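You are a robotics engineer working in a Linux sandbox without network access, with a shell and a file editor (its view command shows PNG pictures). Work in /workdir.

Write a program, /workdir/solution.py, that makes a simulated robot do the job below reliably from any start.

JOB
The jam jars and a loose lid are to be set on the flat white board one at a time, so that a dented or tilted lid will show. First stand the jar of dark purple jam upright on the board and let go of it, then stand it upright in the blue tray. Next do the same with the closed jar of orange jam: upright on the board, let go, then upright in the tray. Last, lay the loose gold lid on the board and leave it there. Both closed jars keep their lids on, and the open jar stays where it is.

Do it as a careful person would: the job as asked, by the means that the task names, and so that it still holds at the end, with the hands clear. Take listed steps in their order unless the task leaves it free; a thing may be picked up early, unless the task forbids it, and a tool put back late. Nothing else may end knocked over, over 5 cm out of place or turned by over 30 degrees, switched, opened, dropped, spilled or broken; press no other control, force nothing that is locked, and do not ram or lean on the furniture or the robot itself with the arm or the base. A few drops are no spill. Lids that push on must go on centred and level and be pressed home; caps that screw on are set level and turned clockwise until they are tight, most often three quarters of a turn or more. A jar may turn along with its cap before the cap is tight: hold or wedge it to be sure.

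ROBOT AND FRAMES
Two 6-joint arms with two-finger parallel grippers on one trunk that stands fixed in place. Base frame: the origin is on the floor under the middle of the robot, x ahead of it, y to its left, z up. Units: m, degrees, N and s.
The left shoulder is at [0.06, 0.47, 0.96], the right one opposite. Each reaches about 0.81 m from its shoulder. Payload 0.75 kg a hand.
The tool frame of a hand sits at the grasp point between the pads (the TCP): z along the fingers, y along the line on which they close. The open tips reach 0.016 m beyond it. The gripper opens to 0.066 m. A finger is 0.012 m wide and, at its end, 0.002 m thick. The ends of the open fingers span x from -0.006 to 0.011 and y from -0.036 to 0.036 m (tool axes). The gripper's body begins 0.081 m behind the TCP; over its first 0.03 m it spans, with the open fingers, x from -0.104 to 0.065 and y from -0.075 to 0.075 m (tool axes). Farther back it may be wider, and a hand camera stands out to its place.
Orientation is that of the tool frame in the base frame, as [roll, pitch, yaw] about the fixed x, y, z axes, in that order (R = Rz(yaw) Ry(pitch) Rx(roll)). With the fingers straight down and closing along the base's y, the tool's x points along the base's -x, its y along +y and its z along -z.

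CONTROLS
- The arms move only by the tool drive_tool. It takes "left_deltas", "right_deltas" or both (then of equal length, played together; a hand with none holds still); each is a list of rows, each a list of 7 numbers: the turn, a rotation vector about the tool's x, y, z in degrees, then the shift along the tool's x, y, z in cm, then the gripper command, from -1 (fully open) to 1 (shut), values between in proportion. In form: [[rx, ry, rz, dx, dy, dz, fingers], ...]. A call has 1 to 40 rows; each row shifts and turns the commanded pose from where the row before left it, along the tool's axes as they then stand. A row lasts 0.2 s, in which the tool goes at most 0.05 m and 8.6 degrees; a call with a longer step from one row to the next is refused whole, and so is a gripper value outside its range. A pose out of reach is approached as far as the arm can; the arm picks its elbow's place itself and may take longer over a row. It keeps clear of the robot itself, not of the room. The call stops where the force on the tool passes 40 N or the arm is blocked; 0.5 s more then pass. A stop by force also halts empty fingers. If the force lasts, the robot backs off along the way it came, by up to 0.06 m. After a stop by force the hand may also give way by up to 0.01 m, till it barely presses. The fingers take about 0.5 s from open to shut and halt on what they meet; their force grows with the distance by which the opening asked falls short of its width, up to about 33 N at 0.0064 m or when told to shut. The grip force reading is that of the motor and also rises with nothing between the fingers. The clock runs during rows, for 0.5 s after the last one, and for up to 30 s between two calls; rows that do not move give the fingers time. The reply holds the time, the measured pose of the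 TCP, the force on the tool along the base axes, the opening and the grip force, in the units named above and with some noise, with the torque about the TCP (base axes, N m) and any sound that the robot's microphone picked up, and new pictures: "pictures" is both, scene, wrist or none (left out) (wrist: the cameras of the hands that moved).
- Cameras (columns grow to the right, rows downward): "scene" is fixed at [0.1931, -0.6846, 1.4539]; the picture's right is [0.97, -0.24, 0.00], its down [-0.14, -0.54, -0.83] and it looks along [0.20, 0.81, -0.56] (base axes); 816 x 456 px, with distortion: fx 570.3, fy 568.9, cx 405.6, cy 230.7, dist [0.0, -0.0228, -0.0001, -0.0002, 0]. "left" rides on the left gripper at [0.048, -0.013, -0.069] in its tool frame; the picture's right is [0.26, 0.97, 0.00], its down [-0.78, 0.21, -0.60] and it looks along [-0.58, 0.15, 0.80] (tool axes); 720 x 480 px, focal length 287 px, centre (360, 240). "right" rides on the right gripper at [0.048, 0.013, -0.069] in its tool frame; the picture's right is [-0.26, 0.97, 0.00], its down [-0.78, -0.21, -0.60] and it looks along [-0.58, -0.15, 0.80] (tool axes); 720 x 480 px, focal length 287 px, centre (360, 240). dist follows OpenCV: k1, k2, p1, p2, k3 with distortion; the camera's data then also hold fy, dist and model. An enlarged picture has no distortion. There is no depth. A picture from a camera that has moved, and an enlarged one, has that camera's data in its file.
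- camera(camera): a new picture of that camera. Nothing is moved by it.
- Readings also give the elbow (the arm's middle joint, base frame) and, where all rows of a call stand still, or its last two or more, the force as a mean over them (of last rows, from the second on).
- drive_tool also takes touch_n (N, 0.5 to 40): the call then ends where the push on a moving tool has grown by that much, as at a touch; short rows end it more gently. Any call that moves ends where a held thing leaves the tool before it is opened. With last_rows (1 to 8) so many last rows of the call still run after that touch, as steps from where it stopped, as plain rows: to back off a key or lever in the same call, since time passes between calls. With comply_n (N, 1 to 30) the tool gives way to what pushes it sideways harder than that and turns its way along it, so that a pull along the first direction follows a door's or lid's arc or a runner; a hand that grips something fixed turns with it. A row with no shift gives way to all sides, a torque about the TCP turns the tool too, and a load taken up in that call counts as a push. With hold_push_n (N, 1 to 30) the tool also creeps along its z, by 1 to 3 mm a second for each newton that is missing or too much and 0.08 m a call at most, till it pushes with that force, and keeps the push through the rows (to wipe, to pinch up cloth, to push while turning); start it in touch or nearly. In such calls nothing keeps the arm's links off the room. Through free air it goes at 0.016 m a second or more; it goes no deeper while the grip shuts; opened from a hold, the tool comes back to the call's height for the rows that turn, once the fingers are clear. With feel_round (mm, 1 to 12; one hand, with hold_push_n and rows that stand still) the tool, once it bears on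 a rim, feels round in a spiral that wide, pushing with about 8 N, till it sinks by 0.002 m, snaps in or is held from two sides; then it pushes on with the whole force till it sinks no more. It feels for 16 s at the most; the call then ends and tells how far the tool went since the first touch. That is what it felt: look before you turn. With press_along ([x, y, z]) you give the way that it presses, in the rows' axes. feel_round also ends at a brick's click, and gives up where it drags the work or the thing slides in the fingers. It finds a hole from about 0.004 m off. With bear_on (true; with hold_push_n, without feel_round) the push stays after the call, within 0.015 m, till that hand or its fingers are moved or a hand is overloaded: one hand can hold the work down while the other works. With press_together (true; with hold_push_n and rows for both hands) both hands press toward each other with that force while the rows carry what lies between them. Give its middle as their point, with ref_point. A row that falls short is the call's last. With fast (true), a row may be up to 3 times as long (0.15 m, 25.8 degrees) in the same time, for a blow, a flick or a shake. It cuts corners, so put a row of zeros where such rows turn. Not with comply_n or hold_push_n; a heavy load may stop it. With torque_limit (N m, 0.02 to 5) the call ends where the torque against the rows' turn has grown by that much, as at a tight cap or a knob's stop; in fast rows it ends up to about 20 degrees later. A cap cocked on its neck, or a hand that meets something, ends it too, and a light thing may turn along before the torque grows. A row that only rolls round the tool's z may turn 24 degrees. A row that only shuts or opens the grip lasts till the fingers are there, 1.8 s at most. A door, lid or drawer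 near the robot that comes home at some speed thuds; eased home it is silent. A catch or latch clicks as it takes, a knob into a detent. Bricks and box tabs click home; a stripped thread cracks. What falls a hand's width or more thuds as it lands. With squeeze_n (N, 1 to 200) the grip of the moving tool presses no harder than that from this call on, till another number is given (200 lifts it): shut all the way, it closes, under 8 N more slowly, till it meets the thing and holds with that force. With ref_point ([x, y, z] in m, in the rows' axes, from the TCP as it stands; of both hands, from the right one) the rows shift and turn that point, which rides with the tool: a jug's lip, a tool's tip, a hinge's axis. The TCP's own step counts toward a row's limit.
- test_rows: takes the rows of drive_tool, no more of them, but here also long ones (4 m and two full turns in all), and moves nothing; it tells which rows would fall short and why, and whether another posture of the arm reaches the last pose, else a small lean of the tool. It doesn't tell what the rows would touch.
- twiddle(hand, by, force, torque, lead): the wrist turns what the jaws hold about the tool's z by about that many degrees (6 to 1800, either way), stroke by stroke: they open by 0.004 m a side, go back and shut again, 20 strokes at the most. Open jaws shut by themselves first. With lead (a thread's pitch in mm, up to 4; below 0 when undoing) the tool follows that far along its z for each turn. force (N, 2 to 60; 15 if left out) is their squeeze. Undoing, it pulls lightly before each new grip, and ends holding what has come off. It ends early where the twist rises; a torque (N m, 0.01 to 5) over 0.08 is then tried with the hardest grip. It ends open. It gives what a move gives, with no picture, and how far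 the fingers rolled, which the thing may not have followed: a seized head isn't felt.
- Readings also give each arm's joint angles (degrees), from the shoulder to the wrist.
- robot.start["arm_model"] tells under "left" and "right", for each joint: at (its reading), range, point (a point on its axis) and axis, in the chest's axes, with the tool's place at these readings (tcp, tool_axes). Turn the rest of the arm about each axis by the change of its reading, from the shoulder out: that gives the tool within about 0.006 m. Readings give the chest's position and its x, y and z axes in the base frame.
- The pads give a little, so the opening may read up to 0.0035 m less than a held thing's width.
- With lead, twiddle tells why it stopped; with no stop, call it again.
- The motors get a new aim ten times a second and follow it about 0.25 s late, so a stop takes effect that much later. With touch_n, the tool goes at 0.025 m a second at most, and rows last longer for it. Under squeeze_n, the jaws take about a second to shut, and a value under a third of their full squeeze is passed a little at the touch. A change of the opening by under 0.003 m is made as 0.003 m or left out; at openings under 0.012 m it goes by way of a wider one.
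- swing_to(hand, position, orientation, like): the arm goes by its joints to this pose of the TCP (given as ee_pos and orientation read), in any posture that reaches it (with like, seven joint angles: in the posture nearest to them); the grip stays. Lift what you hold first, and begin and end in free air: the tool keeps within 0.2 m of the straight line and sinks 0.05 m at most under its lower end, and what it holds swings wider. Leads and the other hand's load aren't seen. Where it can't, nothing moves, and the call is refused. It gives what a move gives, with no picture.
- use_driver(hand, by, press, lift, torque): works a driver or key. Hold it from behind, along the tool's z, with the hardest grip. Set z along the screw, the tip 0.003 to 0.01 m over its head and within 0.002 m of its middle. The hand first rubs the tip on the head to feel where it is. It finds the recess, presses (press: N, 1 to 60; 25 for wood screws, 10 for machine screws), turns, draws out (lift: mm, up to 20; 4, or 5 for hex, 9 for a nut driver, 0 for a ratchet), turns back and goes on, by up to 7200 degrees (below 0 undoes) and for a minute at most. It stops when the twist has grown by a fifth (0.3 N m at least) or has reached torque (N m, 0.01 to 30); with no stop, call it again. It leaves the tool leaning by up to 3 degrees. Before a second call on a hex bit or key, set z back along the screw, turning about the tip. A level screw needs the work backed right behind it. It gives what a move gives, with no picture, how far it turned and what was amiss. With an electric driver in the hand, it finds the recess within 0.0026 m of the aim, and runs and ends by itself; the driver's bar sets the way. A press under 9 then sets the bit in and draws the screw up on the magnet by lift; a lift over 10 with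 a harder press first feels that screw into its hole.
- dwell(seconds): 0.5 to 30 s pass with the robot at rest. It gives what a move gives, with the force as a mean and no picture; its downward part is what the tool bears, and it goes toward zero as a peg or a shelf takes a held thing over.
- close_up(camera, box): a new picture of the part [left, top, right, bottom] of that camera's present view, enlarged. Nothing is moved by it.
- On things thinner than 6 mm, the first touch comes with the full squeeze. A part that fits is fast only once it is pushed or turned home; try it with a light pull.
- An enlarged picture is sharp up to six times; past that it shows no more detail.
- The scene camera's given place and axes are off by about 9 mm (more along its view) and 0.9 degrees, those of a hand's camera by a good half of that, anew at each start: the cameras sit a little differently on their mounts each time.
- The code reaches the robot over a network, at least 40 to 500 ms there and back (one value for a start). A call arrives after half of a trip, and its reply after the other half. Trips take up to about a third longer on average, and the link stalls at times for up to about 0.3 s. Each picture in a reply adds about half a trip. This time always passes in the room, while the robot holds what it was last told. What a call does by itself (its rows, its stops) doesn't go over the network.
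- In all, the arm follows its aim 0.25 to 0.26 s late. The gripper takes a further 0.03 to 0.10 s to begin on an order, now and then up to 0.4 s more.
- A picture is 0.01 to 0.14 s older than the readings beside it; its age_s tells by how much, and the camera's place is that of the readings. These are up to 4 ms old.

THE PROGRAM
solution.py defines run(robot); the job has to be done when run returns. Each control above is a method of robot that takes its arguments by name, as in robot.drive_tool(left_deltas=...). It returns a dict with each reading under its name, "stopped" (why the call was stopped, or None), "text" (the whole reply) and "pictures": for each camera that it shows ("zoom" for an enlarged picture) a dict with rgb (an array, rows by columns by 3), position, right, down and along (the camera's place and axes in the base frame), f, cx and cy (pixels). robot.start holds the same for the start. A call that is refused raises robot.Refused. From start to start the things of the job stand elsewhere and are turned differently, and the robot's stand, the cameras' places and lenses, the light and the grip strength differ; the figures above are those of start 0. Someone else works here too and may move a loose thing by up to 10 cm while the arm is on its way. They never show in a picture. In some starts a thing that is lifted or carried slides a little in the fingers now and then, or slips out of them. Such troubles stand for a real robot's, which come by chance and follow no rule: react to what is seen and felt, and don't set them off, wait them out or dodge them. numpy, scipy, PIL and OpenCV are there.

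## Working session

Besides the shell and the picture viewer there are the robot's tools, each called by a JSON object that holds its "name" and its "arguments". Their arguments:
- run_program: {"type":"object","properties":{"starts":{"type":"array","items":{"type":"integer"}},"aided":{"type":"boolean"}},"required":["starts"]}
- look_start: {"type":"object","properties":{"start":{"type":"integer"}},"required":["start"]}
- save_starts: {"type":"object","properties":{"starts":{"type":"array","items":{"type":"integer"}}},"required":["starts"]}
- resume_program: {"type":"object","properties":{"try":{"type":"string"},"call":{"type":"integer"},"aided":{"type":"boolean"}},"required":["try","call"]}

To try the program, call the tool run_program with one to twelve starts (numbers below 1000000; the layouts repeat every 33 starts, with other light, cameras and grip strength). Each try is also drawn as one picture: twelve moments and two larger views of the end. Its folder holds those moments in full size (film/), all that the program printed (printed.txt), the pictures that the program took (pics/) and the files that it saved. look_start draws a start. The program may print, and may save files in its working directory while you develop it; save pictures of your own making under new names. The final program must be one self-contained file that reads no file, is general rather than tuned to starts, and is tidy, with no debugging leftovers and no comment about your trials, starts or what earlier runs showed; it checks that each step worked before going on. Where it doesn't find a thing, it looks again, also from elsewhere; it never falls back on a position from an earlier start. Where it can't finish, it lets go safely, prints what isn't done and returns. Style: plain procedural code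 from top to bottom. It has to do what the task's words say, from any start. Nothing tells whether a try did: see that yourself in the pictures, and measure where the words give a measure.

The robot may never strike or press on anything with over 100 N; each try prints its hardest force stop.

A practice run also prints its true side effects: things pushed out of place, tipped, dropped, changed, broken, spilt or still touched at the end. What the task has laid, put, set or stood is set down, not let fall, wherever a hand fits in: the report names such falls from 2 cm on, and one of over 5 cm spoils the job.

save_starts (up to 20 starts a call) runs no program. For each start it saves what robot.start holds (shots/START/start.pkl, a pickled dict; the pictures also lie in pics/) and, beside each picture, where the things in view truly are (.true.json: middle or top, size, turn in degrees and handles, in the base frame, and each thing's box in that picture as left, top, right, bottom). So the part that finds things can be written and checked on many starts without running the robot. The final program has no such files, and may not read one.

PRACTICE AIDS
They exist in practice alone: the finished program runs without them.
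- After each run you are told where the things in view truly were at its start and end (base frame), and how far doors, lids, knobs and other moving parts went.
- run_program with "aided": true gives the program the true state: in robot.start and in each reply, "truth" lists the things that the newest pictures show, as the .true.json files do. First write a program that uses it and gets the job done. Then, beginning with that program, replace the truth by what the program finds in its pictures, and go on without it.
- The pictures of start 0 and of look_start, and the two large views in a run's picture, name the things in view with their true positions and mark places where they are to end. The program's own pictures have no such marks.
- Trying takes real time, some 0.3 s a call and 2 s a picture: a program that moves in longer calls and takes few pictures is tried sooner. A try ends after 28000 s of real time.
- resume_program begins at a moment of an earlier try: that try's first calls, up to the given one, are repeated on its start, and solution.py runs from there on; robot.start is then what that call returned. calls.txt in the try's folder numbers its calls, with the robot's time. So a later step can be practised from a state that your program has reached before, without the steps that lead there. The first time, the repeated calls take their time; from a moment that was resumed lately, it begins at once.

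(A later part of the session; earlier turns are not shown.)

```bash
cd /workdir && cat dev/harness.py dev/mock.py dev/plans.py dev/rep.py dev/sm.sh dev/lg.py; ls runs | tail -30
```

```text
# ---- development harness ----
import pickle as _pk, time as _tm, traceback as _tb
_T=[];_L=[];_G={'t':0,'truth':None}
def _f(x):
    if isinstance(x,np.ndarray): return str(np.round(x,4).tolist()) if x.size<13 and x.ndim==1 else f'<{x.shape}>'
    if isinstance(x,(float,np.floating)): return f'{x:.4f}'
    if isinstance(x,dict): return '<view>' if 'colour' in x else '' if 'robot' in x else '{'+', '.join(f'{k}:{_f(v)}' for k,v in x.items() if k not in('points','good','shown','poses','origin'))+'}'
    if isinstance(x,(list,tuple)): return '('+', '.join(_f(v) for v in x[:12])+')'
    return str(x)
def _say(s): _T.append(f"{_G['t']:.1f} {s}")
def _truth():
    T=_G['truth']
    return ' ; '.join(f"{t['name'][:3]} {t['centre']} t{t.get('tilt')}" for t in T if t['name'][:3] in('blu','apr','lid','mel','har')) if T else ''
def _wrap(n,pre=False):
    g=globals();fn=g[n]
    def w(*a,**k):
        if pre: _say(f'>> {n} {_f(a)}')
        try: r=fn(*a,**k)
        except Exception as e: _say(f'!! {n} {e!r}'); raise
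        _say(f"   {n} {_f(a) if not pre and n not in('adjust',) else ''} -> {_f(r)}")
        if n in('survey','grasp','deliver','lower','stands_on','recover','search'):
            _say('   things '+_f(a[0]['things'])); _say('   TRUTH '+_truth())
        if n=='survey': _say('   calib '+str({h:(a[0]['errors'][h]*([57.3]*7+[1e3]*3+[57.3]*3)).round(1).tolist() for h in HANDS})); _G['errors0']={h:a[0]['errors'][h].copy() for h in HANDS}; _G['nsurvey']=len([e for e in _L if e[0]=='pic'])
        if a and isinstance(a[0],dict) and 'robot' in a[0]: _G['state']=a[0]
        return r
    g[n]=w
for _n in('transfer','survey','grasp','deliver','carry_to','lower','recover','search','watch_goal','grasp_fallen','swing_upright','let_go'): _wrap(_n,True)
for _n in('plan_transfer','nearest_lid','lid_in_hand','stands_on','goal_in_view','calibrate_mount','note_lids','in_place','plan_righting','spot_in','find_jar','fit_jar'): _wrap(_n)
class _R:
    def __init__(s,r): s.r=r; s.start=r.start; s.Refused=r.Refused; s.n=0
    def __getattr__(s,n):
        def c(**k):
            if _G['t']>_G.get('cap',850): raise RuntimeError('dev time cap')
            r=getattr(s.r,n)(**k); s.n+=1
            _G['t']=r.get('time_s',_G['t']); _G['truth']=r.get('truth',_G['truth'])
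            if n=='drive_tool':
                h='left' if 'left_deltas' in k else 'right'; rows=np.array(k[h+'_deltas']); _G['read']={a:b for a,b in r.items() if a not in('pictures','text')}
                d=tool_pose(r,h)[1]@rows[:,3:6].sum(0)*10
                snd=[l for l in r['text'].split('\n') if 'sound' in l or 'hear' in l]
                _say(f"      #{s.n} {h[0]} cmd {np.round(d,1).tolist()} g{1 if rows[-1,6]>-.9 else -1} at {r[h+'_ee_pos']} F {r[h+'_force']} q {[round(r[h+'_joint angles'][j]) for j in(1,3,4,5)]} gap {r[h+'_finger_gap']} {r[h+'_grasp_force']} {r['stopped'] or ''} {snd or ''}")
                _L.append(('move',h,s.n,_G['read'],rows))
            if n=='camera':
                _say(f"      #{s.n} camera {k['camera']}"); st=_G.get('state')
                _L.append(('pic',k['camera'],s.n,{a:b for a,b in r['pictures'][k['camera']].items() if a!='rgb'},_G.get('read'),r.get('truth')))
            return r
        return c
_run=run
def run(robot):
    t0=_tm.process_time()
    try: _run(_R(robot))
    except Exception: _say(_tb.format_exc()); print(_tb.format_exc()[-600:])
    st=_G.get('state') or {}
    _say(f'cpu {_tm.process_time()-t0:.0f}')
    open('trace.txt','w').write('\n'.join(_T)+'\n')
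    _pk.dump(dict(log=_L,errors0=_G.get('errors0'),nsurvey=_G.get('nsurvey'),state={k:v for k,v in st.items() if k not in('robot','reading')},truth=robot.start.get('truth')),open('log.pkl','wb'))
"""logic test: ideal arms, truth vision. usage: mock.py layout[:event] ...  events: m<name> (moved at approach), s (slip), g<goal> (goal moved in carry)"""
import sys; sys.path.insert(0,'/workdir/dev')
from plans import true_things,start_truth,pickle,np,load_code
from lag import fk,JJ
from scipy.spatial.transform import Rotation
import time
def trial(s,ev='',seed=0,verbose=False):
    g=load_code(); rng=np.random.default_rng(seed); st0=pickle.load(open(f'/workdir/shots/{s}/start.pkl','rb')); W=true_things(start_truth(s)); W.setdefault('open',np.array([.6,-.25,.939])); turn=g['turn']; CZ=g['COUNTER_Z']; H=g['HEIGHT']
    A={h:dict(q=np.array(st0[h+'_joint angles'],float),qc=np.array(st0[h+'_joint angles'],float),cmd=g['tool_pose'](st0,h),held=None,gap=.066,F=0) for h in g['HANDS']}; hist=[]; N=dict(calls=0,ev=[e for e in ev.split(',') if e],maxq=0,minbend=99,hits=set())
    sup=lambda p:g['support_height']({'things':W},p)
    AX={n:np.array([0,0,1.]) for n in (*H,'open')}
    def tip(n):
        base=W[n].copy()
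        for it in range(3000):
            a=rng.uniform(0,6.28); ax=g['level'](a); mid=base+np.r_[rng.normal(0,.015+it*2e-5,2),0]+.05*ax
            P=mid+np.linspace(-.05,.05,7)[:,None]*ax; side=np.cross([0,0,1],ax); Q=np.r_[P+.03*side,P-.03*side,P]
            it_=g['inside'](W['tray'],g['TRAY_SIZE'],Q); ob=g['inside'](W['board'],g['BOARD_SIZE'],P)
            if mid[0]<.3 or (it_.min()<.004 and it_.max()>0): continue
            if ob.max()>-.02 and ob[2:5].min()<.005: continue
            if any(np.linalg.norm((Q-W[o])[:,:2],axis=1).min()<.04 for o in W if o!=n and o not in('board','tray')): continue
            W[n]=mid+.047*ax; W[n][2]=CZ+sup(mid)+.036; AX[n]=ax; hist.append(f'TIP{np.round(W[n][:2],2).tolist()}@{np.degrees(a):.0f}'); return
    def shift(n):
        for _ in range(300):
            a=rng.uniform(0,6.28); p=W[n].copy(); p[:2]+=rng.uniform(.05,.1)*np.array([np.cos(a),np.sin(a)])
            r={'board':.075,'tray':.15}.get(n,.04)
            if p[0]>.3 and all((g['inside'](W[o],g[o.upper()+'_SIZE'],p)<-r-.005) if o in('board','tray') else np.linalg.norm(W[o][:2]-p[:2])>r+.045 for o in W if o!=n):
                if n in H: p[2]=CZ+sup(p)+H[n]
                W[n]=p; hist.append(f'MOVED {n}'); return
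    class R:
        start=st0
        class Refused(Exception): pass
        def drive_tool(self,squeeze_n=None,**k):
            (key,rows),=k.items(); h=key.split('_')[0]; a=A[h]; m=st0['arm_model'][h]; p,T=a['cmd']; N['calls']+=1; assert 1<=len(rows)<=40
            for r in np.array(rows):
                assert np.linalg.norm(r[:3])<=8.6 and np.linalg.norm(r[3:6])<=5,r
                p=p+T@r[3:6]/100; T=T@turn(np.radians(r[:3])); a['F']=0
                def ik(q,want,T):
                    for it in range(4):
                        pc,Tc,J=fk(m,q); e=np.r_[want-pc,Rotation.from_matrix(T@Tc.T).as_rotvec()]; J=J[:,JJ]
                        q[JJ]+=np.degrees(np.linalg.solve(J.T@J+1e-5*np.eye(6),J.T@e))
                ik(a['qc'],p,T); b=np.degrees(g['SLACK'])*1.15; a['q']=np.clip(a['q'],a['qc']-b,a['qc']+b)
                if a['held'] and squeeze_n and squeeze_n<10: AX[a['held'][0]]=np.array([0,0,1.])
                if a['held'] and AX[a['held'][0]][2]>.9:
                    pc,Tc,_=fk(m,a['q']); n,loc=a['held']; c=pc+Tc@loc; low=CZ+sup(c)+H[n]-c[2]
                    if low>0: ik(a['q'],pc+[0,0,low],Tc); a['F']=5+500*low
                N['maxq']=max(N['maxq'],abs(a['q'][4]),abs(a['q'][6])); pc,Tc,_=fk(m,a['q'])
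                if a['held']: W[a['held'][0]]=pc+Tc@a['held'][1]
                P=pc+g['GRIPPER']@Tc.T
                for n in g['JARS']:
                    d=(P-W[n])@g['jar_axes'](AX[n])
                    if AX[n][2]<.9 and a['held']: continue
                    pen=np.maximum(np.linalg.norm(d[:,:2],axis=1)-np.where(d[:,2]>-.018,.03,.036),np.abs(d[:,2]+.0465)-.0535)
                    if pen.min()<-0.001:
                        import traceback; fr=[f.name for f in traceback.extract_stack() if f.filename=='code'][1:-3]
                        N['hits'].add((n,len(hist),'>'.join(fr[1:]),round(-pen.min()*1000),tuple((g['GRIPPER'][pen.argmin()]*1000).round().astype(int).tolist())))
                    if a['held'] and a['held'][0]!=n and np.linalg.norm((W[a['held'][0]]-W[n])[:2])<.066 and W[a['held'][0]][2]-H[a['held'][0]]<W[n][2]+.007: N['hits'].add('carried>'+n)
            a['cmd']=p,T
            def drop(w):
                n=a['held'][0]; z=CZ+sup(W[n])+H[n]; hist.append(f"{w} {n[0]}>{ {0:'c',.016:'B',.004:'T'}[sup(W[n])]}{(W[n][2]-z)*1000:.0f}"); W[n][2]=z; a['held']=None
            if r[6]>-.9 and a['gap']>.065:
                a['gap']=0
                for n in H:
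                    loc=Tc.T@(W[n]-pc)
                    if np.linalg.norm(loc-[0,0,.006])<.012: a['held']=n,loc*[1,0,1]; a['gap']=.06; hist.append(h[0]); a['since']=N['calls']
            if r[6]<-.9:
                a['gap']=.066
                if a['held']: drop('put')
            for e in N['ev'][:1]:
                if e[0]=='m' and not a['held'] and np.linalg.norm(pc-W[e[1:]])<.12: shift(e[1:]); N['ev'].pop(0)
                if e[0]=='o' and pc[2]<1.0: shift(e[1:]); N['ev'].pop(0)
                if a['held'] and N['calls']-a['since']>=8:
                    if e[0]=='s' and a['held'][0]==e[1:]: drop('SLIP'); a['gap']=0; N['ev'].pop(0)
                    if e[0]=='t' and a['held'][0]==e[1:] and N['calls']-a['since']>=8+seed%12 and len([x for x in hist if x in 'lr'])>=(1,2)[seed%2]+2*(e[1]=='o'): drop('SLIP'); tip(e[1:]); a['gap']=0; N['ev'].pop(0)
                    if e[0]=='g' and (e[1:]=='board')==(sum(x=='l' or x=='r' for x in hist)%2==1): shift(e[1:]); N['ev'].pop(0)
            return {h+'_ee_pos':pc.tolist(),h+'_orientation':Rotation.from_matrix(Tc).as_euler('xyz',degrees=True).tolist(),h+'_joint angles':a['q'].tolist(),h+'_finger_gap':a['gap'],h+'_force':[0,0,a['F']],'stopped':None}
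    def look(state,h):
        g['drive'](state,h,np.zeros((1,6))); p,T=g['hand_pose'](state,h); sg=-g['SIDE'][h]
        return dict(tcp=p,tool=T,position=p+T@[.048,.013*sg,-.069],axes=np.array([[-.26*sg,.97,0],[-.78,-.21*sg,-.6],[-.58,-.15*sg,.8]])@T.T,f=287,centre=np.array([360,240]))
    def vis(v,p): u=g['project'](v,p); return 30<u[0]<690 and 20<u[1]<300 and np.linalg.norm(p-v['position'])<.6
    def goal_in_view(state,v,goal):
        if not vis(v,np.r_[W[goal][:2],CZ]): return False
        if np.linalg.norm(W[goal]-state['things'][goal])>.008: state['things'][goal]=W[goal].copy()
        return True
    def jar(v,n):
        sg=W[n]-v['position']; sg/=np.linalg.norm(sg)
        return dict(centre=W[n].copy(),axis=AX[n].copy(),jam=1,score=1) if vis(v,W[n]) and sg@AX[n]<.7 else None
    def survey(state): state['things'].update({k:v.copy() for k,v in W.items()}); g['park'](state)
    g.update(look=look,survey=survey,goal_in_view=goal_in_view,fit_lid=lambda *a:None,goldness=lambda *a:0,free_pixels=lambda *a:np.zeros(1),
      find_open_jar=lambda v,c:W['open'].copy() if vis(v,W['open']) else None,
      find_lids=lambda v:[dict(centre=W[n].copy(),axis=np.array([0,0,1.]),fit=1,seen=1,kind=n) for n in H if vis(v,W[n]) and AX[n][2]>.9],
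      evidence_for=lambda st,v,n,r=0:n, fit_jar=lambda v,n,c,ax:jar(v,n) if np.linalg.norm(c-W[n])<.03 else None, find_jar=jar,print=lambda t:hist.append('<'+t.replace('Trying again: ','')+'>'))
    t=time.time(); g['run'](R())
    print(s,ev,' '.join(hist),'| calls',N['calls'],'maxq',round(N['maxq']),'HITS '+str(N['hits']) if N['hits'] else '',f'{time.time()-t:.0f}s')
if __name__=='__main__':
    for a in sys.argv[1:]:
        a=a.split(':')+['','0']; trial(int(a[0]),a[1],int(a[2] or 0))
import sys; sys.path.insert(0,'/workdir/dev')
from lg import *
def true_things(T):
    th={}
    jars=[t for t in T if 'jar' in t['name']]; lids=[t for t in T if t['name']=='lid']
    for t in T:
        if t['name'][:3]=='mel': th['board']=np.r_[t['centre'][:2],np.radians(t['yaw'])]
        if t['name'][:3]=='har': th['tray']=np.r_[t['centre'][:2],np.radians(t['yaw'])]
    for j in jars:
        closed=any(np.hypot(*np.subtract(l['centre'],j['centre'])[:2])<.01 and l['centre'][2]>.9 for l in lids)
        th['purple' if j['name'][:4]=='blue' else 'orange' if closed else 'open']=np.r_[j['centre'][:2],COUNTER_Z+JAR_LID_Z]
    for l in lids:
        if l['centre'][2]<.9: th['loose']=np.r_[l['centre'][:2],COUNTER_Z+.0075]
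    return th
def desc(state,hand,name,c,heading,tilt):
    ax=hand_axes(heading,tilt); p=c-ax@grip_point(name,tilt); d,a=wrist_bend(hand,p,ax)
    return f"{stretch(hand,p+UP*.04,ax)*1000:.0f}/{np.degrees(d):.0f},{np.degrees(a):.0f}"
if __name__=='__main__':
  import time; t0=time.time()
  for s in (map(int,sys.argv[1:]) if len(sys.argv)>1 else range(20)):
    st={'things':true_things(start_truth(s)),'setbacks':dict.fromkeys(HANDS,0)}; out=[]
    for name,goal in [("purple","board"),("purple","tray"),("orange","board"),("orange","tray"),("loose","board")]:
        try:
            pl=plan_transfer(st,name,st['things'][name],goal); h,t=pl['hand'],pl['tilt']
            cost,end,eh=best_end(st,h,name,goal_centres(st,name,goal,None),t)
            r=route(st,name,pl,end,eh)
            out.append(f"{h[0]}{np.degrees(t):.0f} {desc(st,h,name,st['things'][name],pl['heading'],t)}>{desc(st,h,name,end,eh,t)} "+','.join(f"{np.linalg.norm((b[0]-a[0])[:2])*1000:.0f}^{(b[0][2]-COUNTER_Z-HEIGHT[name])*1000:.0f}" for a,b in zip([(st['things'][name],0)]+r,r)))
            st['things'][name]=end
        except Trouble as e: out.append('FAIL '+str(e)); break
    print(s,' | '.join(out))
  print(time.time()-t0)
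import sys,re,pickle,numpy as np
for run in sys.argv[1:]:
    L=open(f'/workdir/runs/{run}/trace.txt').read().split('\n'); print('==',run,L[-2]); cur=''; held=[]; t0=0; n=0
    for l in L:
        if ' cmd ' in l and '[0.0, 0.0, 0.0]' not in l: n+=1
        if '>> grasp' in l: cur=re.sub(r'[(){}:]|hand|tilt|heading','',l.split('grasp')[1]).replace(', ',' ').split(); t0=float(l.split()[0]); held=[]; n=0
        if '   grasp ' in l: tg=(float(l.split()[0])-t0,n); n=0
        if '   carry_to ' in l: nc=n; n=0
        if 'lid_in_hand' in l and '->' in l: held.append(np.array(eval(l.split('->')[1]))*1000)
        if '   lower ' in l and held:
            H=np.array(held); print(f"  {t0:.0f} {cur[0][:3]} {cur[1][0]}{np.degrees(float(cur[2])):.0f} grasp {tg[0]:.0f}s/{tg[1]} carry {nc} lower {n} left {float(l.split('->')[1])*1000:.1f} held {H[0,[0,2]].round(1)} drift {(H[-1]-H[0])[[0,2]].round(1)} max {np.abs(H-H[0]).max():.1f}")
        if '!!' in l or 'stands_on' in l and 'False' in l or 'stopped in' in l or 'sound' in l or 'hear' in l: print('    ',re.sub(r' +',' ',l)[:110])
#!/bin/bash
# short trace: sm.sh RUN t0 t1
awk -v a=${2:-0} -v b=${3:-9999} '$1>=a && $1<=b' /workdir/runs/$1/trace.txt | grep -v 'camera\|things {\|note_lids\|cmd \[0.0, 0.0, 0.0\] g-\?1 .*XXX' | sed 's/stopped in row.*/STOP/; s/<view>, //; s/  */ /g; s/<(3, 3)>//; s/, /,/g' | cut -c1-${W:-230}
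import sys; sys.path.insert(0,'/workdir/dev')
from ov import *
from PIL import Image
import os
def load_code():
    g={}
    exec(compile(open('/workdir/dev/vision.py').read()+open('/workdir/dev/act.py').read(),'code','exec'),g)
    return g
C=load_code(); globals().update({k:v for k,v in C.items() if not k.startswith('__')})
class Run:
    def __init__(s,d):
        s.d=d if d.startswith('/') else '/workdir/runs/'+d
        D=pickle.load(open(s.d+'/log.pkl','rb')); s.log=D['log']; s.state=D['state']; s.T0=D['truth']; s.ns=D.get('nsurvey') or 8; s.start=int(d.split('start')[1])
        s.state.setdefault('arms',None); s.state['arms']=s.state['arms'] or pickle.load(open(f'/workdir/shots/{s.start%33}/start.pkl','rb'))['arm_model']; s.state['errors']=D.get('errors0') or dict.fromkeys(HANDS,np.zeros(13))
        fs=sorted((f for f in glob.glob(s.d+'/pics/*.png') if not os.path.basename(f).startswith('000')),key=lambda f:int(os.path.basename(f).split('_')[0]))
        P=[e for e in s.log if e[0]=='pic']
        assert len(P)==len(fs),(len(P),len(fs))
        s.P=[dict(n=e[2],hand=e[1],cam=e[3],read=e[4],truth=e[5],file=f) for e,f in zip(P,fs)]
    def pic(s,p): return dict(p['cam'],rgb=np.array(Image.open(p['file']).convert('RGB')))
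    def get(s,n): return next(p for p in s.P if p['n']==n)
    def raw(s,p): return view_of(dict(s.state,errors=dict.fromkeys(HANDS,np.zeros(13))),p['hand'],s.pic(p),p['read'])
    def view(s,p): return view_of(s.state,p['hand'],s.pic(p),p['read'])
008_start35
008_start5
008_start8
008_start9
009_start1
009_start18
009_start3
009_start4
009_start7
009_start9
010_start12
010_start16
010_start17
010_start18
010_start19
010_start35
010_start4
010_start5
011_start16
011_start17
011_start18
011_start33
011_start34
011_start35
011_start36
011_start37
011_start39
011_start40
011_start44
011_start47
```

```bash
cd /workdir && python3 dev/rep.py 011_start47 011_start18 011_start44 011_start35 011_start16 | cut -c1-170; grep -n "stands_on" -B3 runs/011_start47/trace.txt | grep -v TRUTH | cut -c1-220 | head -40
```

```text
== 011_start47 489.2 cpu 64
  82 pur l28 grasp 22s/11 carry 8 lower 6 left 1.9 held [3.1 4.1] drift [ 0.6 -0.6] max 0.6
  138 pur l36 grasp 17s/8 carry 7 lower 11 left -0.1 held [2.9 3.5] drift [-0.5  0.7] max 0.7
  194 ora l44 grasp 19s/10 carry 7 lower 10 left -1.2 held [0.6 5.4] drift [0.  0.8] max 0.8
  251 ora l52 grasp 16s/8 carry 6 lower 12 left -1.0 held [-2.9  9.5] drift [ 1.8 -2.5] max 2.5
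     303.5 stands_on (, left, orange, tray) -> False
     356.7 #370 l cmd [1.2, -2.3, 29.9] g1 at [0.59, 0.0765, 0.9663] F [-0.4, 1.2, -2.1] q [37, 71, -56, 34] gap 0.
     364.8 !! carry_to Trouble('the left hand did not get where it should')
     364.8 !! deliver Trouble('the left hand did not get where it should')
     370.2 #380 l cmd [-2.9, 8.7, 1.6] g1 at [0.5955, 0.0762, 0.9837] F [-13.9, 14.7, -6.7] q [36, 69, -54, 34] gap
     378.9 #388 l cmd [-2.0, -0.7, -12.6] g1 at [0.5956, 0.0783, 0.9864] F [-7.7, 8.4, -4.1] q [36, 68, -54, 35] ga
  320 ora l60 grasp 31s/18 carry 13 lower 13 left -0.1 held [-1.4  8.9] drift [-0.4  0. ] max 0.4
  403 loo r36 grasp 26s/13 carry 9 lower 7 left 0.2 held [ 5.2 11.4] drift [-0.6  1.7] max 4.4
== 011_start18 594.2 cpu 69
  95 pur l28 grasp 26s/9 carry 7 lower 8 left -0.2 held [4.9 3.8] drift [-0.5  0.6] max 0.7
  167 pur l52 grasp 26s/10 carry 7 lower 12 left 2.5 held [2.2 6.8] drift [ 0.2 -0.3] max 0.4
  249 ora r56 grasp 29s/11 carry 7 lower 8 left -0.0 held [-1.9  9.2] drift [-0.8  0.1] max 0.9
     362.0 #281 r cmd [41.8, -30.3, 2.9] g1 at [0.4349, 0.0789, 0.993] F [4.8, 4.8, 0.8] q [32, 77, 51, 16] gap 0.0
     362.0 !! carry_to Trouble('the right hand lost what it held')
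     362.0 !! deliver Trouble('the right hand lost what it held')
     388.7 !! grasp Trouble('the orange lid is not where it was')
  396 ora l64 grasp 40s/16 carry 7 lower 10 left 2.5 held [-6.3 10.3] drift [ 1.3 -0.7] max 1.3
  490 loo r36 grasp 20s/6 carry 8 lower 6 left 2.1 held [ 6.2 12. ] drift [0.2 1.2] max 1.3
== 011_start44 470.6 cpu 59
     107.1 #76 l cmd [-0.1, -0.6, 41.8] g1 at [0.4132, 0.2776, 0.9758] F [-0.7, 1.9, -2.4] q [-6, 117, -1, 40] gap 
     107.1 !! carry_to Trouble('the left hand lost what it held')
     107.1 !! deliver Trouble('the left hand lost what it held')
  113 pur l28 grasp 18s/6 carry 5 lower 9 left 1.4 held [5.5 2.8] drift [-0.4 -0.1] max 0.5
  170 pur l48 grasp 22s/9 carry 6 lower 12 left 0.3 held [-1.4  6.6] drift [ 1.1 -1. ] max 1.1
  239 ora l48 grasp 30s/12 carry 5 lower 12 left -1.1 held [-1.7  9.9] drift [ 0.6 -0.7] max 1.0
  313 ora l48 grasp 18s/7 carry 4 lower 13 left 0.8 held [-0.2  6.9] drift [ 0.7 -0.7] max 0.7
  375 loo r44 grasp 22s/8 carry 7 lower 6 left 0.3 held [ 2.2 13.1] drift [-1.5  2.8] max 2.8
== 011_start35 616.3 cpu 58
  104 pur l28 grasp 19s/5 carry 5 lower 6 left 0.9 held [3.8 2. ] drift [0.3 0.1] max 0.7
  161 pur l56 grasp 48s/18 carry 7 lower 10 left 2.9 held [-2.5  9.2] drift [ 1.1 -1.4] max 1.6
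  265 ora r56 grasp 29s/9 carry 6 lower 10 left 1.8 held [-0.1  8.9] drift [ 0.6 -1.3] max 1.3
     385.0 #279 r cmd [-0.2, 0.4, 7.9] g1 at [0.4534, 0.0944, 0.9702] F [-2.0, -1.0, -1.2] q [38, 72, 68, 16] gap 0
     400.1 #289 r cmd [0.1, -0.5, 5.5] g1 at [0.4906, 0.0668, 0.9692] F [-2.5, -0.1, 0.7] q [37, 73, 55, 10] gap 0.
     411.1 #296 r cmd [-2.6, -0.6, 20.9] g1 at [0.4957, 0.0639, 0.9765] F [2.0, 4.1, -0.1] q [37, 71, 39, 12] gap 0
     417.9 #299 r cmd [1.3, 0.5, 26.6] g1 at [0.4957, 0.0628, 0.9765] F [2.1, 2.3, -0.9] q [37, 71, 39, 12] gap 0.0
     422.2 #301 r cmd [-0.9, 0.4, 22.2] g1 at [0.4955, 0.0624, 0.9756] F [-4.4, -2.3, -0.4] q [37, 72, 38, 12] gap 
     428.7 #304 r cmd [-0.1, -1.9, 17.0] g1 at [0.4957, 0.0638, 0.9813] F [-0.1, 3.0, -0.1] q [37, 71, 40, 12] gap 
     436.4 #308 r cmd [1.0, -0.8, 18.0] g1 at [0.4954, 0.0629, 0.9821] F [0.4, 1.9, -0.1] q [36, 71, 38, 12] gap 0.
     445.8 #313 r cmd [-1.7, 0.7, 12.7] g1 at [0.4954, 0.0624, 0.9854] F [-6.1, -5.2, -3.4] q [36, 71, 37, 12] gap 
     452.7 #317 r cmd [2.6, 0.7, 17.3] g1 at [0.4948, 0.0632, 0.9872] F [0.4, 1.2, -0.8] q [36, 72, 40, 12] gap 0.0
  348 ora r64 grasp 23s/8 carry 47 lower 11 left -0.5 held [-2.4  9.9] drift [2.9 0.4] max 2.9
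  504 loo r44 grasp 29s/10 carry 7 lower 6 left 1.9 held [ 6.3 13.8] drift [-0.9  0.7] max 1.1
== 011_start16 402.7 cpu 56
  79 pur l40 grasp 16s/7 carry 7 lower 6 left 1.9 held [1.6 4.7] drift [-0.1 -0.3] max 0.3
  132 pur l56 grasp 18s/7 carry 9 lower 13 left -1.6 held [-0.4  8.2] drift [0.1 0. ] max 1.4
  205 ora r32 grasp 17s/7 carry 7 lower 9 left 0.5 held [2.2 3.7] drift [ 4.6 13.7] max 13.7
  261 ora l48 grasp 17s/7 carry 9 lower 13 left -0.7 held [1.4 6.4] drift [-0.3 -0.4] max 0.4
  326 loo r28 grasp 18s/7 carry 6 lower 7 left 0.1 held [ 5.8 12.9] drift [0.4 0.1] max 0.4
190-135.2       #128 l cmd [0.0, 0.0, 0.0] g-1 at [0.3147, 0.1591, 1.0135] F [7.2, -10.4, -0.4] q [-8, 113, 3, 47] gap 0.0661 0.0  
191-135.2       #129 camera left
192-135.2    nearest_lid (<view>, [0.3444, 0.1192, 0.9569], 0.0400) -> {centre:[0.3483, 0.1206, 0.9562], axis:[-0.0066, 0.0285, 0.9996], fit:1.0000, seen:1.0000, kind:purple}
193:135.2    stands_on (, left, purple, board) -> True
--
302-190.8       #189 l cmd [0.0, 0.0, 0.0] g-1 at [0.536, 0.2262, 0.9982] F [17.1, -8.6, 1.2] q [14, 91, 4, 39] gap 0.0661 0.0  
303-190.8       #190 camera left
304-190.8    nearest_lid (<view>, [0.58, 0.2041, 0.9429], 0.0400) -> {centre:[0.5837, 0.2047, 0.9413], axis:[-0.0303, 0.0145, 0.9994], fit:0.9583, seen:0.9583, kind:purple}
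305:190.8    stands_on (, left, purple, tray) -> True
--
412-248.0       #249 l cmd [0.0, 0.0, 0.0] g-1 at [0.3106, 0.1624, 1.009] F [7.2, -10.5, -1.8] q [-15, 126, 3, 25] gap 0.0661 0.1  
413-248.0       #250 camera left
414-248.0    nearest_lid (<view>, [0.3444, 0.1192, 0.9538], 0.0400) -> {centre:[0.3485, 0.1176, 0.9545], axis:[-0.0084, 0.034, 0.9994], fit:0.9167, seen:0.9167, kind:orange}
415:248.0    stands_on (, left, orange, board) -> True
--
522-303.5       #309 l cmd [0.0, 0.0, 0.0] g-1 at [0.539, 0.1006, 0.9966] F [15.0, -14.2, -2.8] q [22, 86, -32, 25] gap 0.0661 0.0  
523-303.5       #310 camera left
524-303.5    nearest_lid (<view>, [0.5903, 0.0761, 0.942], 0.0400) -> {centre:[0.5898, 0.0763, 0.937], axis:[0.7172, -0.2604, 0.6464], fit:0.8611, seen:0.8611, kind:orange}
525:303.5    stands_on (, left, orange, tray) -> False
--
682-396.7       #405 l cmd [0.0, 0.0, 0.0] g-1 at [0.5458, 0.089, 0.9906] F [14.0, -13.2, -3.3] q [27, 83, -64, 34] gap 0.0661 0.1  
683-396.7       #406 camera left
684-396.7    nearest_lid (<view>, [0.6038, 0.074, 0.9429], 0.0400) -> {centre:[0.6054, 0.0738, 0.9431], axis:[-0.0163, 0.0005, 0.9999], fit:0.9722, seen:0.9722, kind:orange}
685:396.7    stands_on (, left, orange, tray) -> True
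--
818-469.8       #482 r cmd [0.0, 0.0, 0.0] g-1 at [0.32, 0.0696, 0.9271] F [9.5, 22.5, -1.5] q [30, 80, 0, 35] gap 0.0661 0.2  
819-469.8       #483 camera right
820-469.8    nearest_lid (<view>, [0.3444, 0.1192, 0.8627], 0.0400) -> {centre:[0.3448, 0.1192, 0.8626], axis:[0.0071, -0.0126, 0.9999], fit:1.0000, seen:1.0000, kind:loose}
821:469.8    stands_on (, right, loose, board) -> True
```

```bash
cd /workdir && diff dev/act.py dev/act_011.py && diff dev/vision.py dev/vision_011.py && echo same; W=200 dev/sm.sh 011_start35 340 470 | grep -v "cmd \[0.0,0.0,0.0\]" | grep -v "nearest_lid\|goal_in_view" | head -90
```

```text
same
340.0 #246 r cmd [1.2,2.4,43.4] g-1 at [0.448,0.0917,0.9744] F [-1.8,-2.3,-9.3] q [37,66,0,23] gap 0.0661 0.1 
341.1 #247 r cmd [-3.5,-0.4,11.4] g-1 at [0.445,0.0933,0.9938] F [15.7,23.0,0.9] q [36,67,2,22] gap 0.0661 0.0 
342.8 #248 r cmd [-27.9,-41.3,16.9] g-1 at [0.4187,0.0515,1.0123] F [13.9,18.8,0.8] q [25,82,1,17] gap 0.0661 0.0 
342.8 let_go -> None
343.9 stands_on (,right,orange,board) -> True
343.9 TRUTH blu [0.645,0.133,0.895] t0 ; mel [0.445,0.1,0.847] t0 ; har [0.673,0.052,0.859] t0 ; apr [0.447,0.103,0.907] t0 ; lid [0.44,-0.22,0.847] t0 ; lid [0.447,0.103,0.955] t0 ; lid [0.645,0.133,
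343.9 transfer -> None
343.9 >> transfer (,orange,tray)
343.9 plan_transfer (,orange,[0.4483,0.0983,0.955],tray) -> {hand:right,tilt:1.1170,heading:1.1808,goal:tray,near:None}
343.9 >> watch_goal (,{hand:right,tilt:1.1170,heading:1.1808,goal:tray,near:None})
346.8 #251 l cmd [135.9,-24.7,6.2] g-1 at [0.3768,0.2518,1.1569] F [-8.9,4.7,-8.0] q [-20,101,0,57] gap 0.0661 0.0 
347.9 watch_goal -> None
347.9 plan_transfer (,orange,[0.4483,0.0983,0.955],tray) -> {hand:right,tilt:1.1170,heading:1.1808,goal:tray,near:None}
347.9 plan_transfer (,orange,[0.4483,0.0983,0.955],tray) -> {hand:right,tilt:1.1170,heading:1.1808,goal:tray,near:None}
347.9 >> grasp (,orange,{hand:right,tilt:1.1170,heading:1.1808,goal:tray,near:None})
350.1 #254 r cmd [1.2,1.5,33.1] g-1 at [0.4174,0.0513,1.0388] F [-0.1,-1.2,-9.7] q [23,79,0,22] gap 0.0661 0.1 
352.1 #255 r cmd [6.1,-29.4,-7.9] g-1 at [0.4196,0.0238,1.0424] F [12.7,15.7,-2.5] q [19,90,67,19] gap 0.0661 0.0 
353.6 #256 r cmd [3.6,1.1,-43.1] g-1 at [0.4209,0.0234,1.0236] F [3.1,2.3,5.2] q [20,92,77,18] gap 0.0661 0.0 
357.8 #259 r cmd [19.6,35.8,-42.4] g-1 at [0.44,0.0539,0.9737] F [-10.3,-13.4,4.9] q [30,85,84,16] gap 0.0661 0.0 
358.9 #260 r cmd [-3.0,4.2,1.4] g-1 at [0.4396,0.0585,0.9747] F [-10.6,-12.8,4.7] q [31,84,86,16] gap 0.0661 0.0 
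362.4 #263 r cmd [7.1,13.5,-10.3] g-1 at [0.4443,0.0727,0.9643] F [-10.8,-14.3,4.3] q [34,80,82,15] gap 0.0661 0.0 
365.9 #266 r cmd [5.2,13.3,-4.3] g-1 at [0.4519,0.0846,0.9613] F [-12.5,-14.4,5.1] q [37,76,77,15] gap 0.0661 0.1 
367.1 #267 r cmd [-2.7,0.7,-3.1] g-1 at [0.4486,0.0873,0.9605] F [-5.9,-8.0,4.9] q [37,76,76,15] gap 0.0661 0.0 
370.7 grasp -> None
370.7 TRUTH blu [0.645,0.133,0.895] t0 ; mel [0.445,0.1,0.847] t0 ; har [0.673,0.052,0.859] t0 ; apr [0.446,0.104,0.907] t1 ; lid [0.44,-0.22,0.847] t0 ; lid [0.446,0.104,0.955] t1 ; lid [0.645,0.133,
370.7 >> deliver (,orange,{hand:right,tilt:1.1170,heading:1.1808,goal:tray,near:None})
370.7 >> carry_to (,orange,{hand:right,tilt:1.1170,heading:1.1808,goal:tray,near:None},[0.6176,-0.0196,0.943],0.4700)
370.7 lid_in_hand (,right,orange,1.1170) -> [-0.0024,-0.0,0.0099]
373.3 #272 r cmd [4.8,6.8,14.0] g1 at [0.4513,0.0926,0.9618] F [-14.9,-16.1,0.2] q [38,72,65,17] gap 0.0594 21.4 
375.4 #273 r cmd [4.8,-0.5,26.4] g1 at [0.4544,0.0949,0.9671] F [-0.8,-0.1,-5.6] q [38,72,67,16] gap 0.0594 21.7 
376.6 #274 r cmd [-2.4,-4.0,0.6] g1 at [0.4548,0.0921,0.962] F [9.3,11.9,-12.3] q [38,72,65,16] gap 0.0594 22.7 
378.3 #275 r cmd [-2.4,1.6,12.2] g1 at [0.4544,0.0921,0.9629] F [18.5,22.1,-15.1] q [38,72,66,16] gap 0.0594 21.7 
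380.0 #276 r cmd [-0.1,1.2,12.5] g1 at [0.4533,0.0928,0.9637] F [17.2,21.7,-17.7] q [38,72,67,16] gap 0.0591 21.3 
381.7 #277 r cmd [1.3,0.7,12.2] g1 at [0.4529,0.0926,0.964] F [12.0,15.2,-21.5] q [38,72,66,16] gap 0.0591 21.3 
383.2 #278 r cmd [1.2,0.5,10.5] g1 at [0.4537,0.0926,0.9662] F [12.2,15.2,-24.8] q [38,72,66,16] gap 0.0591 20.4 
385.0 #279 r cmd [-0.2,0.4,7.9] g1 at [0.4534,0.0944,0.9702] F [-2.0,-1.0,-1.2] q [38,72,68,16] gap 0.0591 21.7 STOP
386.1 lid_in_hand (,right,orange,1.1170) -> [-0.0009,-0.0,0.0089]
390.6 #283 r cmd [36.2,-33.7,11.2] g1 at [0.4865,0.0691,0.9604] F [12.2,12.7,-10.1] q [38,73,53,10] gap 0.0591 21.7 
392.3 #284 r cmd [4.3,-3.1,14.1] g1 at [0.4938,0.0629,0.9612] F [18.3,16.0,-15.4] q [38,74,54,10] gap 0.0591 21.7 
394.2 #285 r cmd [-4.8,6.4,16.2] g1 at [0.4915,0.0635,0.961] F [5.4,8.4,-16.2] q [38,74,52,10] gap 0.0591 21.0 
395.9 #286 r cmd [-0.1,2.3,13.7] g1 at [0.4892,0.0662,0.964] F [8.4,12.1,-18.2] q [38,73,54,10] gap 0.0591 21.8 
397.5 #287 r cmd [3.3,-1.5,10.5] g1 at [0.4912,0.0663,0.9677] F [10.3,12.3,-22.5] q [38,73,55,10] gap 0.0591 21.2 
398.7 #288 r cmd [-0.9,-0.6,5.8] g1 at [0.4911,0.066,0.9682] F [15.9,18.9,-24.1] q [37,73,53,10] gap 0.0591 21.7 
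400.1 #289 r cmd [0.1,-0.5,5.5] g1 at [0.4906,0.0668,0.9692] F [-2.5,-0.1,0.7] q [37,73,55,10] gap 0.0591 21.1 STOP
402.0 #290 r cmd [-0.7,-1.3,12.7] g1 at [0.4916,0.0651,0.9666] F [11.6,7.6,-6.2] q [37,73,52,10] gap 0.0591 21.8 
403.4 lid_in_hand (,right,orange,1.1170) -> [-0.0005,-0.0,0.009]
407.4 #294 r cmd [8.4,-1.1,38.2] g1 at [0.4953,0.0624,0.9704] F [1.5,4.7,-16.5] q [37,72,37,12] gap 0.0591 21.8 
409.6 #295 r cmd [1.1,0.0,28.4] g1 at [0.498,0.0615,0.9744] F [13.5,14.2,-25.5] q [37,71,34,12] gap 0.0591 21.0 
411.1 #296 r cmd [-2.6,-0.6,20.9] g1 at [0.4957,0.0639,0.9765] F [2.0,4.1,-0.1] q [37,71,39,12] gap 0.0591 21.5 STOP
413.4 #297 r cmd [0.4,-2.5,30.1] g1 at [0.4962,0.0612,0.9718] F [15.9,12.9,-11.1] q [37,72,36,12] gap 0.0591 21.0 
415.6 #298 r cmd [0.9,1.5,28.7] g1 at [0.4958,0.0621,0.9741] F [16.1,16.8,-20.2] q [37,72,38,12] gap 0.0591 21.4 
417.9 #299 r cmd [1.3,0.5,26.6] g1 at [0.4957,0.0628,0.9765] F [2.1,2.3,-0.9] q [37,71,39,12] gap 0.0591 21.6 STOP
420.1 #300 r cmd [0.2,-0.0,32.7] g1 at [0.4968,0.0617,0.9757] F [16.1,16.1,-10.8] q [37,72,36,12] gap 0.0591 20.6 
422.2 #301 r cmd [-0.9,0.4,22.2] g1 at [0.4955,0.0624,0.9756] F [-4.4,-2.3,-0.4] q [37,72,38,12] gap 0.0591 21.6 STOP
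424.7 #302 r cmd [2.1,0.6,36.2] g1 at [0.496,0.061,0.9745] F [0.7,0.6,-11.7] q [37,72,35,12] gap 0.0591 21.4 
426.9 #303 r cmd [0.4,0.9,24.4] g1 at [0.4961,0.0634,0.9802] F [15.5,15.6,-16.2] q [37,71,39,12] gap 0.0591 21.2 
428.7 #304 r cmd [-0.1,-1.9,17.0] g1 at [0.4957,0.0638,0.9813] F [-0.1,3.0,-0.1] q [37,71,40,12] gap 0.0591 20.8 STOP
430.8 #305 r cmd [0.5,-1.7,27.2] g1 at [0.4964,0.0616,0.9781] F [13.6,12.8,-9.2] q [37,72,36,12] gap 0.0591 21.2 
432.7 #306 r cmd [-0.6,1.3,21.5] g1 at [0.4964,0.0621,0.9798] F [20.2,17.1,-15.9] q [37,72,37,12] gap 0.0591 21.1 
434.6 #307 r cmd [0.0,0.0,19.4] g1 at [0.4957,0.0625,0.9807] F [16.5,15.5,-22.2] q [37,72,37,12] gap 0.0591 21.6 
436.4 #308 r cmd [1.0,-0.8,18.0] g1 at [0.4954,0.0629,0.9821] F [0.4,1.9,-0.1] q [36,71,38,12] gap 0.0591 21.2 STOP
438.6 #309 r cmd [2.1,-1.1,28.3] g1 at [0.4961,0.0613,0.9804] F [2.4,4.7,-8.9] q [36,72,36,12] gap 0.0591 20.9 
440.6 #310 r cmd [0.1,0.9,18.4] g1 at [0.4958,0.0619,0.9824] F [8.1,7.2,-14.4] q [36,72,37,12] gap 0.0591 21.0 
442.3 #311 r cmd [0.6,-0.1,16.3] g1 at [0.4965,0.0621,0.9845] F [13.7,15.4,-18.8] q [36,71,39,12] gap 0.0591 20.7 
444.1 #312 r cmd [-1.4,0.9,14.3] g1 at [0.4974,0.0614,0.9854] F [18.9,20.6,-22.9] q [36,71,37,12] gap 0.0591 21.4 
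445.8 #313 r cmd [-1.7,0.7,12.7] g1 at [0.4954,0.0624,0.9854] F [-6.1,-5.2,-3.4] q [36,71,37,12] gap 0.0591 22.0 STOP
447.9 #314 r cmd [1.6,-0.9,24.8] g1 at [0.4976,0.0621,0.9865] F [4.5,4.7,-10.7] q [36,71,37,12] gap 0.0591 21.2 
449.4 #315 r cmd [-3.2,0.0,10.1] g1 at [0.4966,0.0628,0.9871] F [16.1,16.1,-10.7] q [36,71,38,12] gap 0.0591 21.7 
451.0 #316 r cmd [-1.3,-0.6,10.4] g1 at [0.4953,0.0617,0.9846] F [26.6,22.4,-15.3] q [36,72,36,12] gap 0.0591 21.3 
452.7 #317 r cmd [2.6,0.7,17.3] g1 at [0.4948,0.0632,0.9872] F [0.4,1.2,-0.8] q [36,72,40,12] gap 0.0591 21.9 STOP
454.8 #318 r cmd [2.6,-0.6,25.0] g1 at [0.4947,0.0619,0.9851] F [-3.2,0.6,-7.7] q [36,72,36,12] gap 0.0591 21.0 
456.5 #319 r cmd [2.4,0.0,14.7] g1 at [0.498,0.0614,0.9888] F [-4.1,-1.1,-13.0] q [36,71,35,11] gap 0.0591 20.7 
457.6 lid_in_hand (,right,orange,1.1170) -> [-0.0006,-0.0,0.01]
462.0 #323 r cmd [30.4,-32.7,2.9] g1 at [0.5324,0.0322,0.9908] F [15.9,16.4,-9.5] q [36,71,4,9] gap 0.0591 21.4 
463.5 #324 r cmd [-2.8,2.7,6.7] g1 at [0.5319,0.0317,0.9903] F [10.6,10.1,-14.1] q [36,71,-3,10] gap 0.0591 21.4 
465.0 #325 r cmd [1.5,0.6,8.8] g1 at [0.5308,0.0342,0.9944] F [1.5,3.8,-17.3] q [36,71,4,10] gap 0.0591 21.2 
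466.1 lid_in_hand (,right,orange,1.1170) -> [-0.0011,-0.0,0.0098]
```

```bash
cd /workdir && python3 dev/plans.py 2 18 14 9 | cut -c1-400
```

```text
2 l28 408/34,0>491/41,-0 0^30,48^30,52^30,31^30 | l52 408/8,13>526/18,0 0^30,52^30,7^54,52^54,85^54 | r56 389/-2,14>535/16,-0 0^14,50^30,50^30,56^30,31^30 | r64 519/4,15>543/7,-14 8^30,48^30,7^54,48^54,103^54 | r44 324/-3,-12>550/25,0 0^14,53^14,53^14,53^14,53^30,21^30,85^30
18 l28 431/35,-0>451/38,-0 0^14,48^14,48^30,27^30,54^30,27^30 | l48 381/11,13>520/22,0 0^30,39^30,62^54,39^54,93^54 | r56 404/-0,14>512/12,0 0^14,51^30,51^30,51^30,66^30 | r60 505/7,14>539/10,-0 8^30,49^30,66^54,33^54,99^54 | r36 351/10,9>553/34,0 0^14,55^14,55^14,55^30,44^30,77^30,44^30
14 l28 415/34,-0>420/37,0 0^14,52^14,52^30,35^30,61^30,61^30 | l36 390/27,0>501/33,-0 0^30,50^30,66^54,33^54,99^54 | l48 493/18,0>350/10,13 0^14,52^30,40^30,52^30,29^30 | l52 336/4,14>523/19,12 0^30,41^30,75^54,33^54,99^54 | r36 342/9,-10>541/32,-0 0^14,48^14,48^14,48^30,48^30,68^30,29^30
9 l28 346/32,0>460/39,0 0^14,48^30,42^30,54^30,36^30 | l44 400/17,0>517/27,-0 0^30,34^54,52^54,52^54,95^54,26^54 | r40 399/20,-0>502/30,-0 0^30,33^30,66^30,43^30 | l44 400/17,0>514/26,-0 0^30,50^54,50^54,88^54 | r32 326/13,-9>502/31,0 0^14,47^14,47^14,47^30,28^30,75^30,37^30
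4.162426948547363
```

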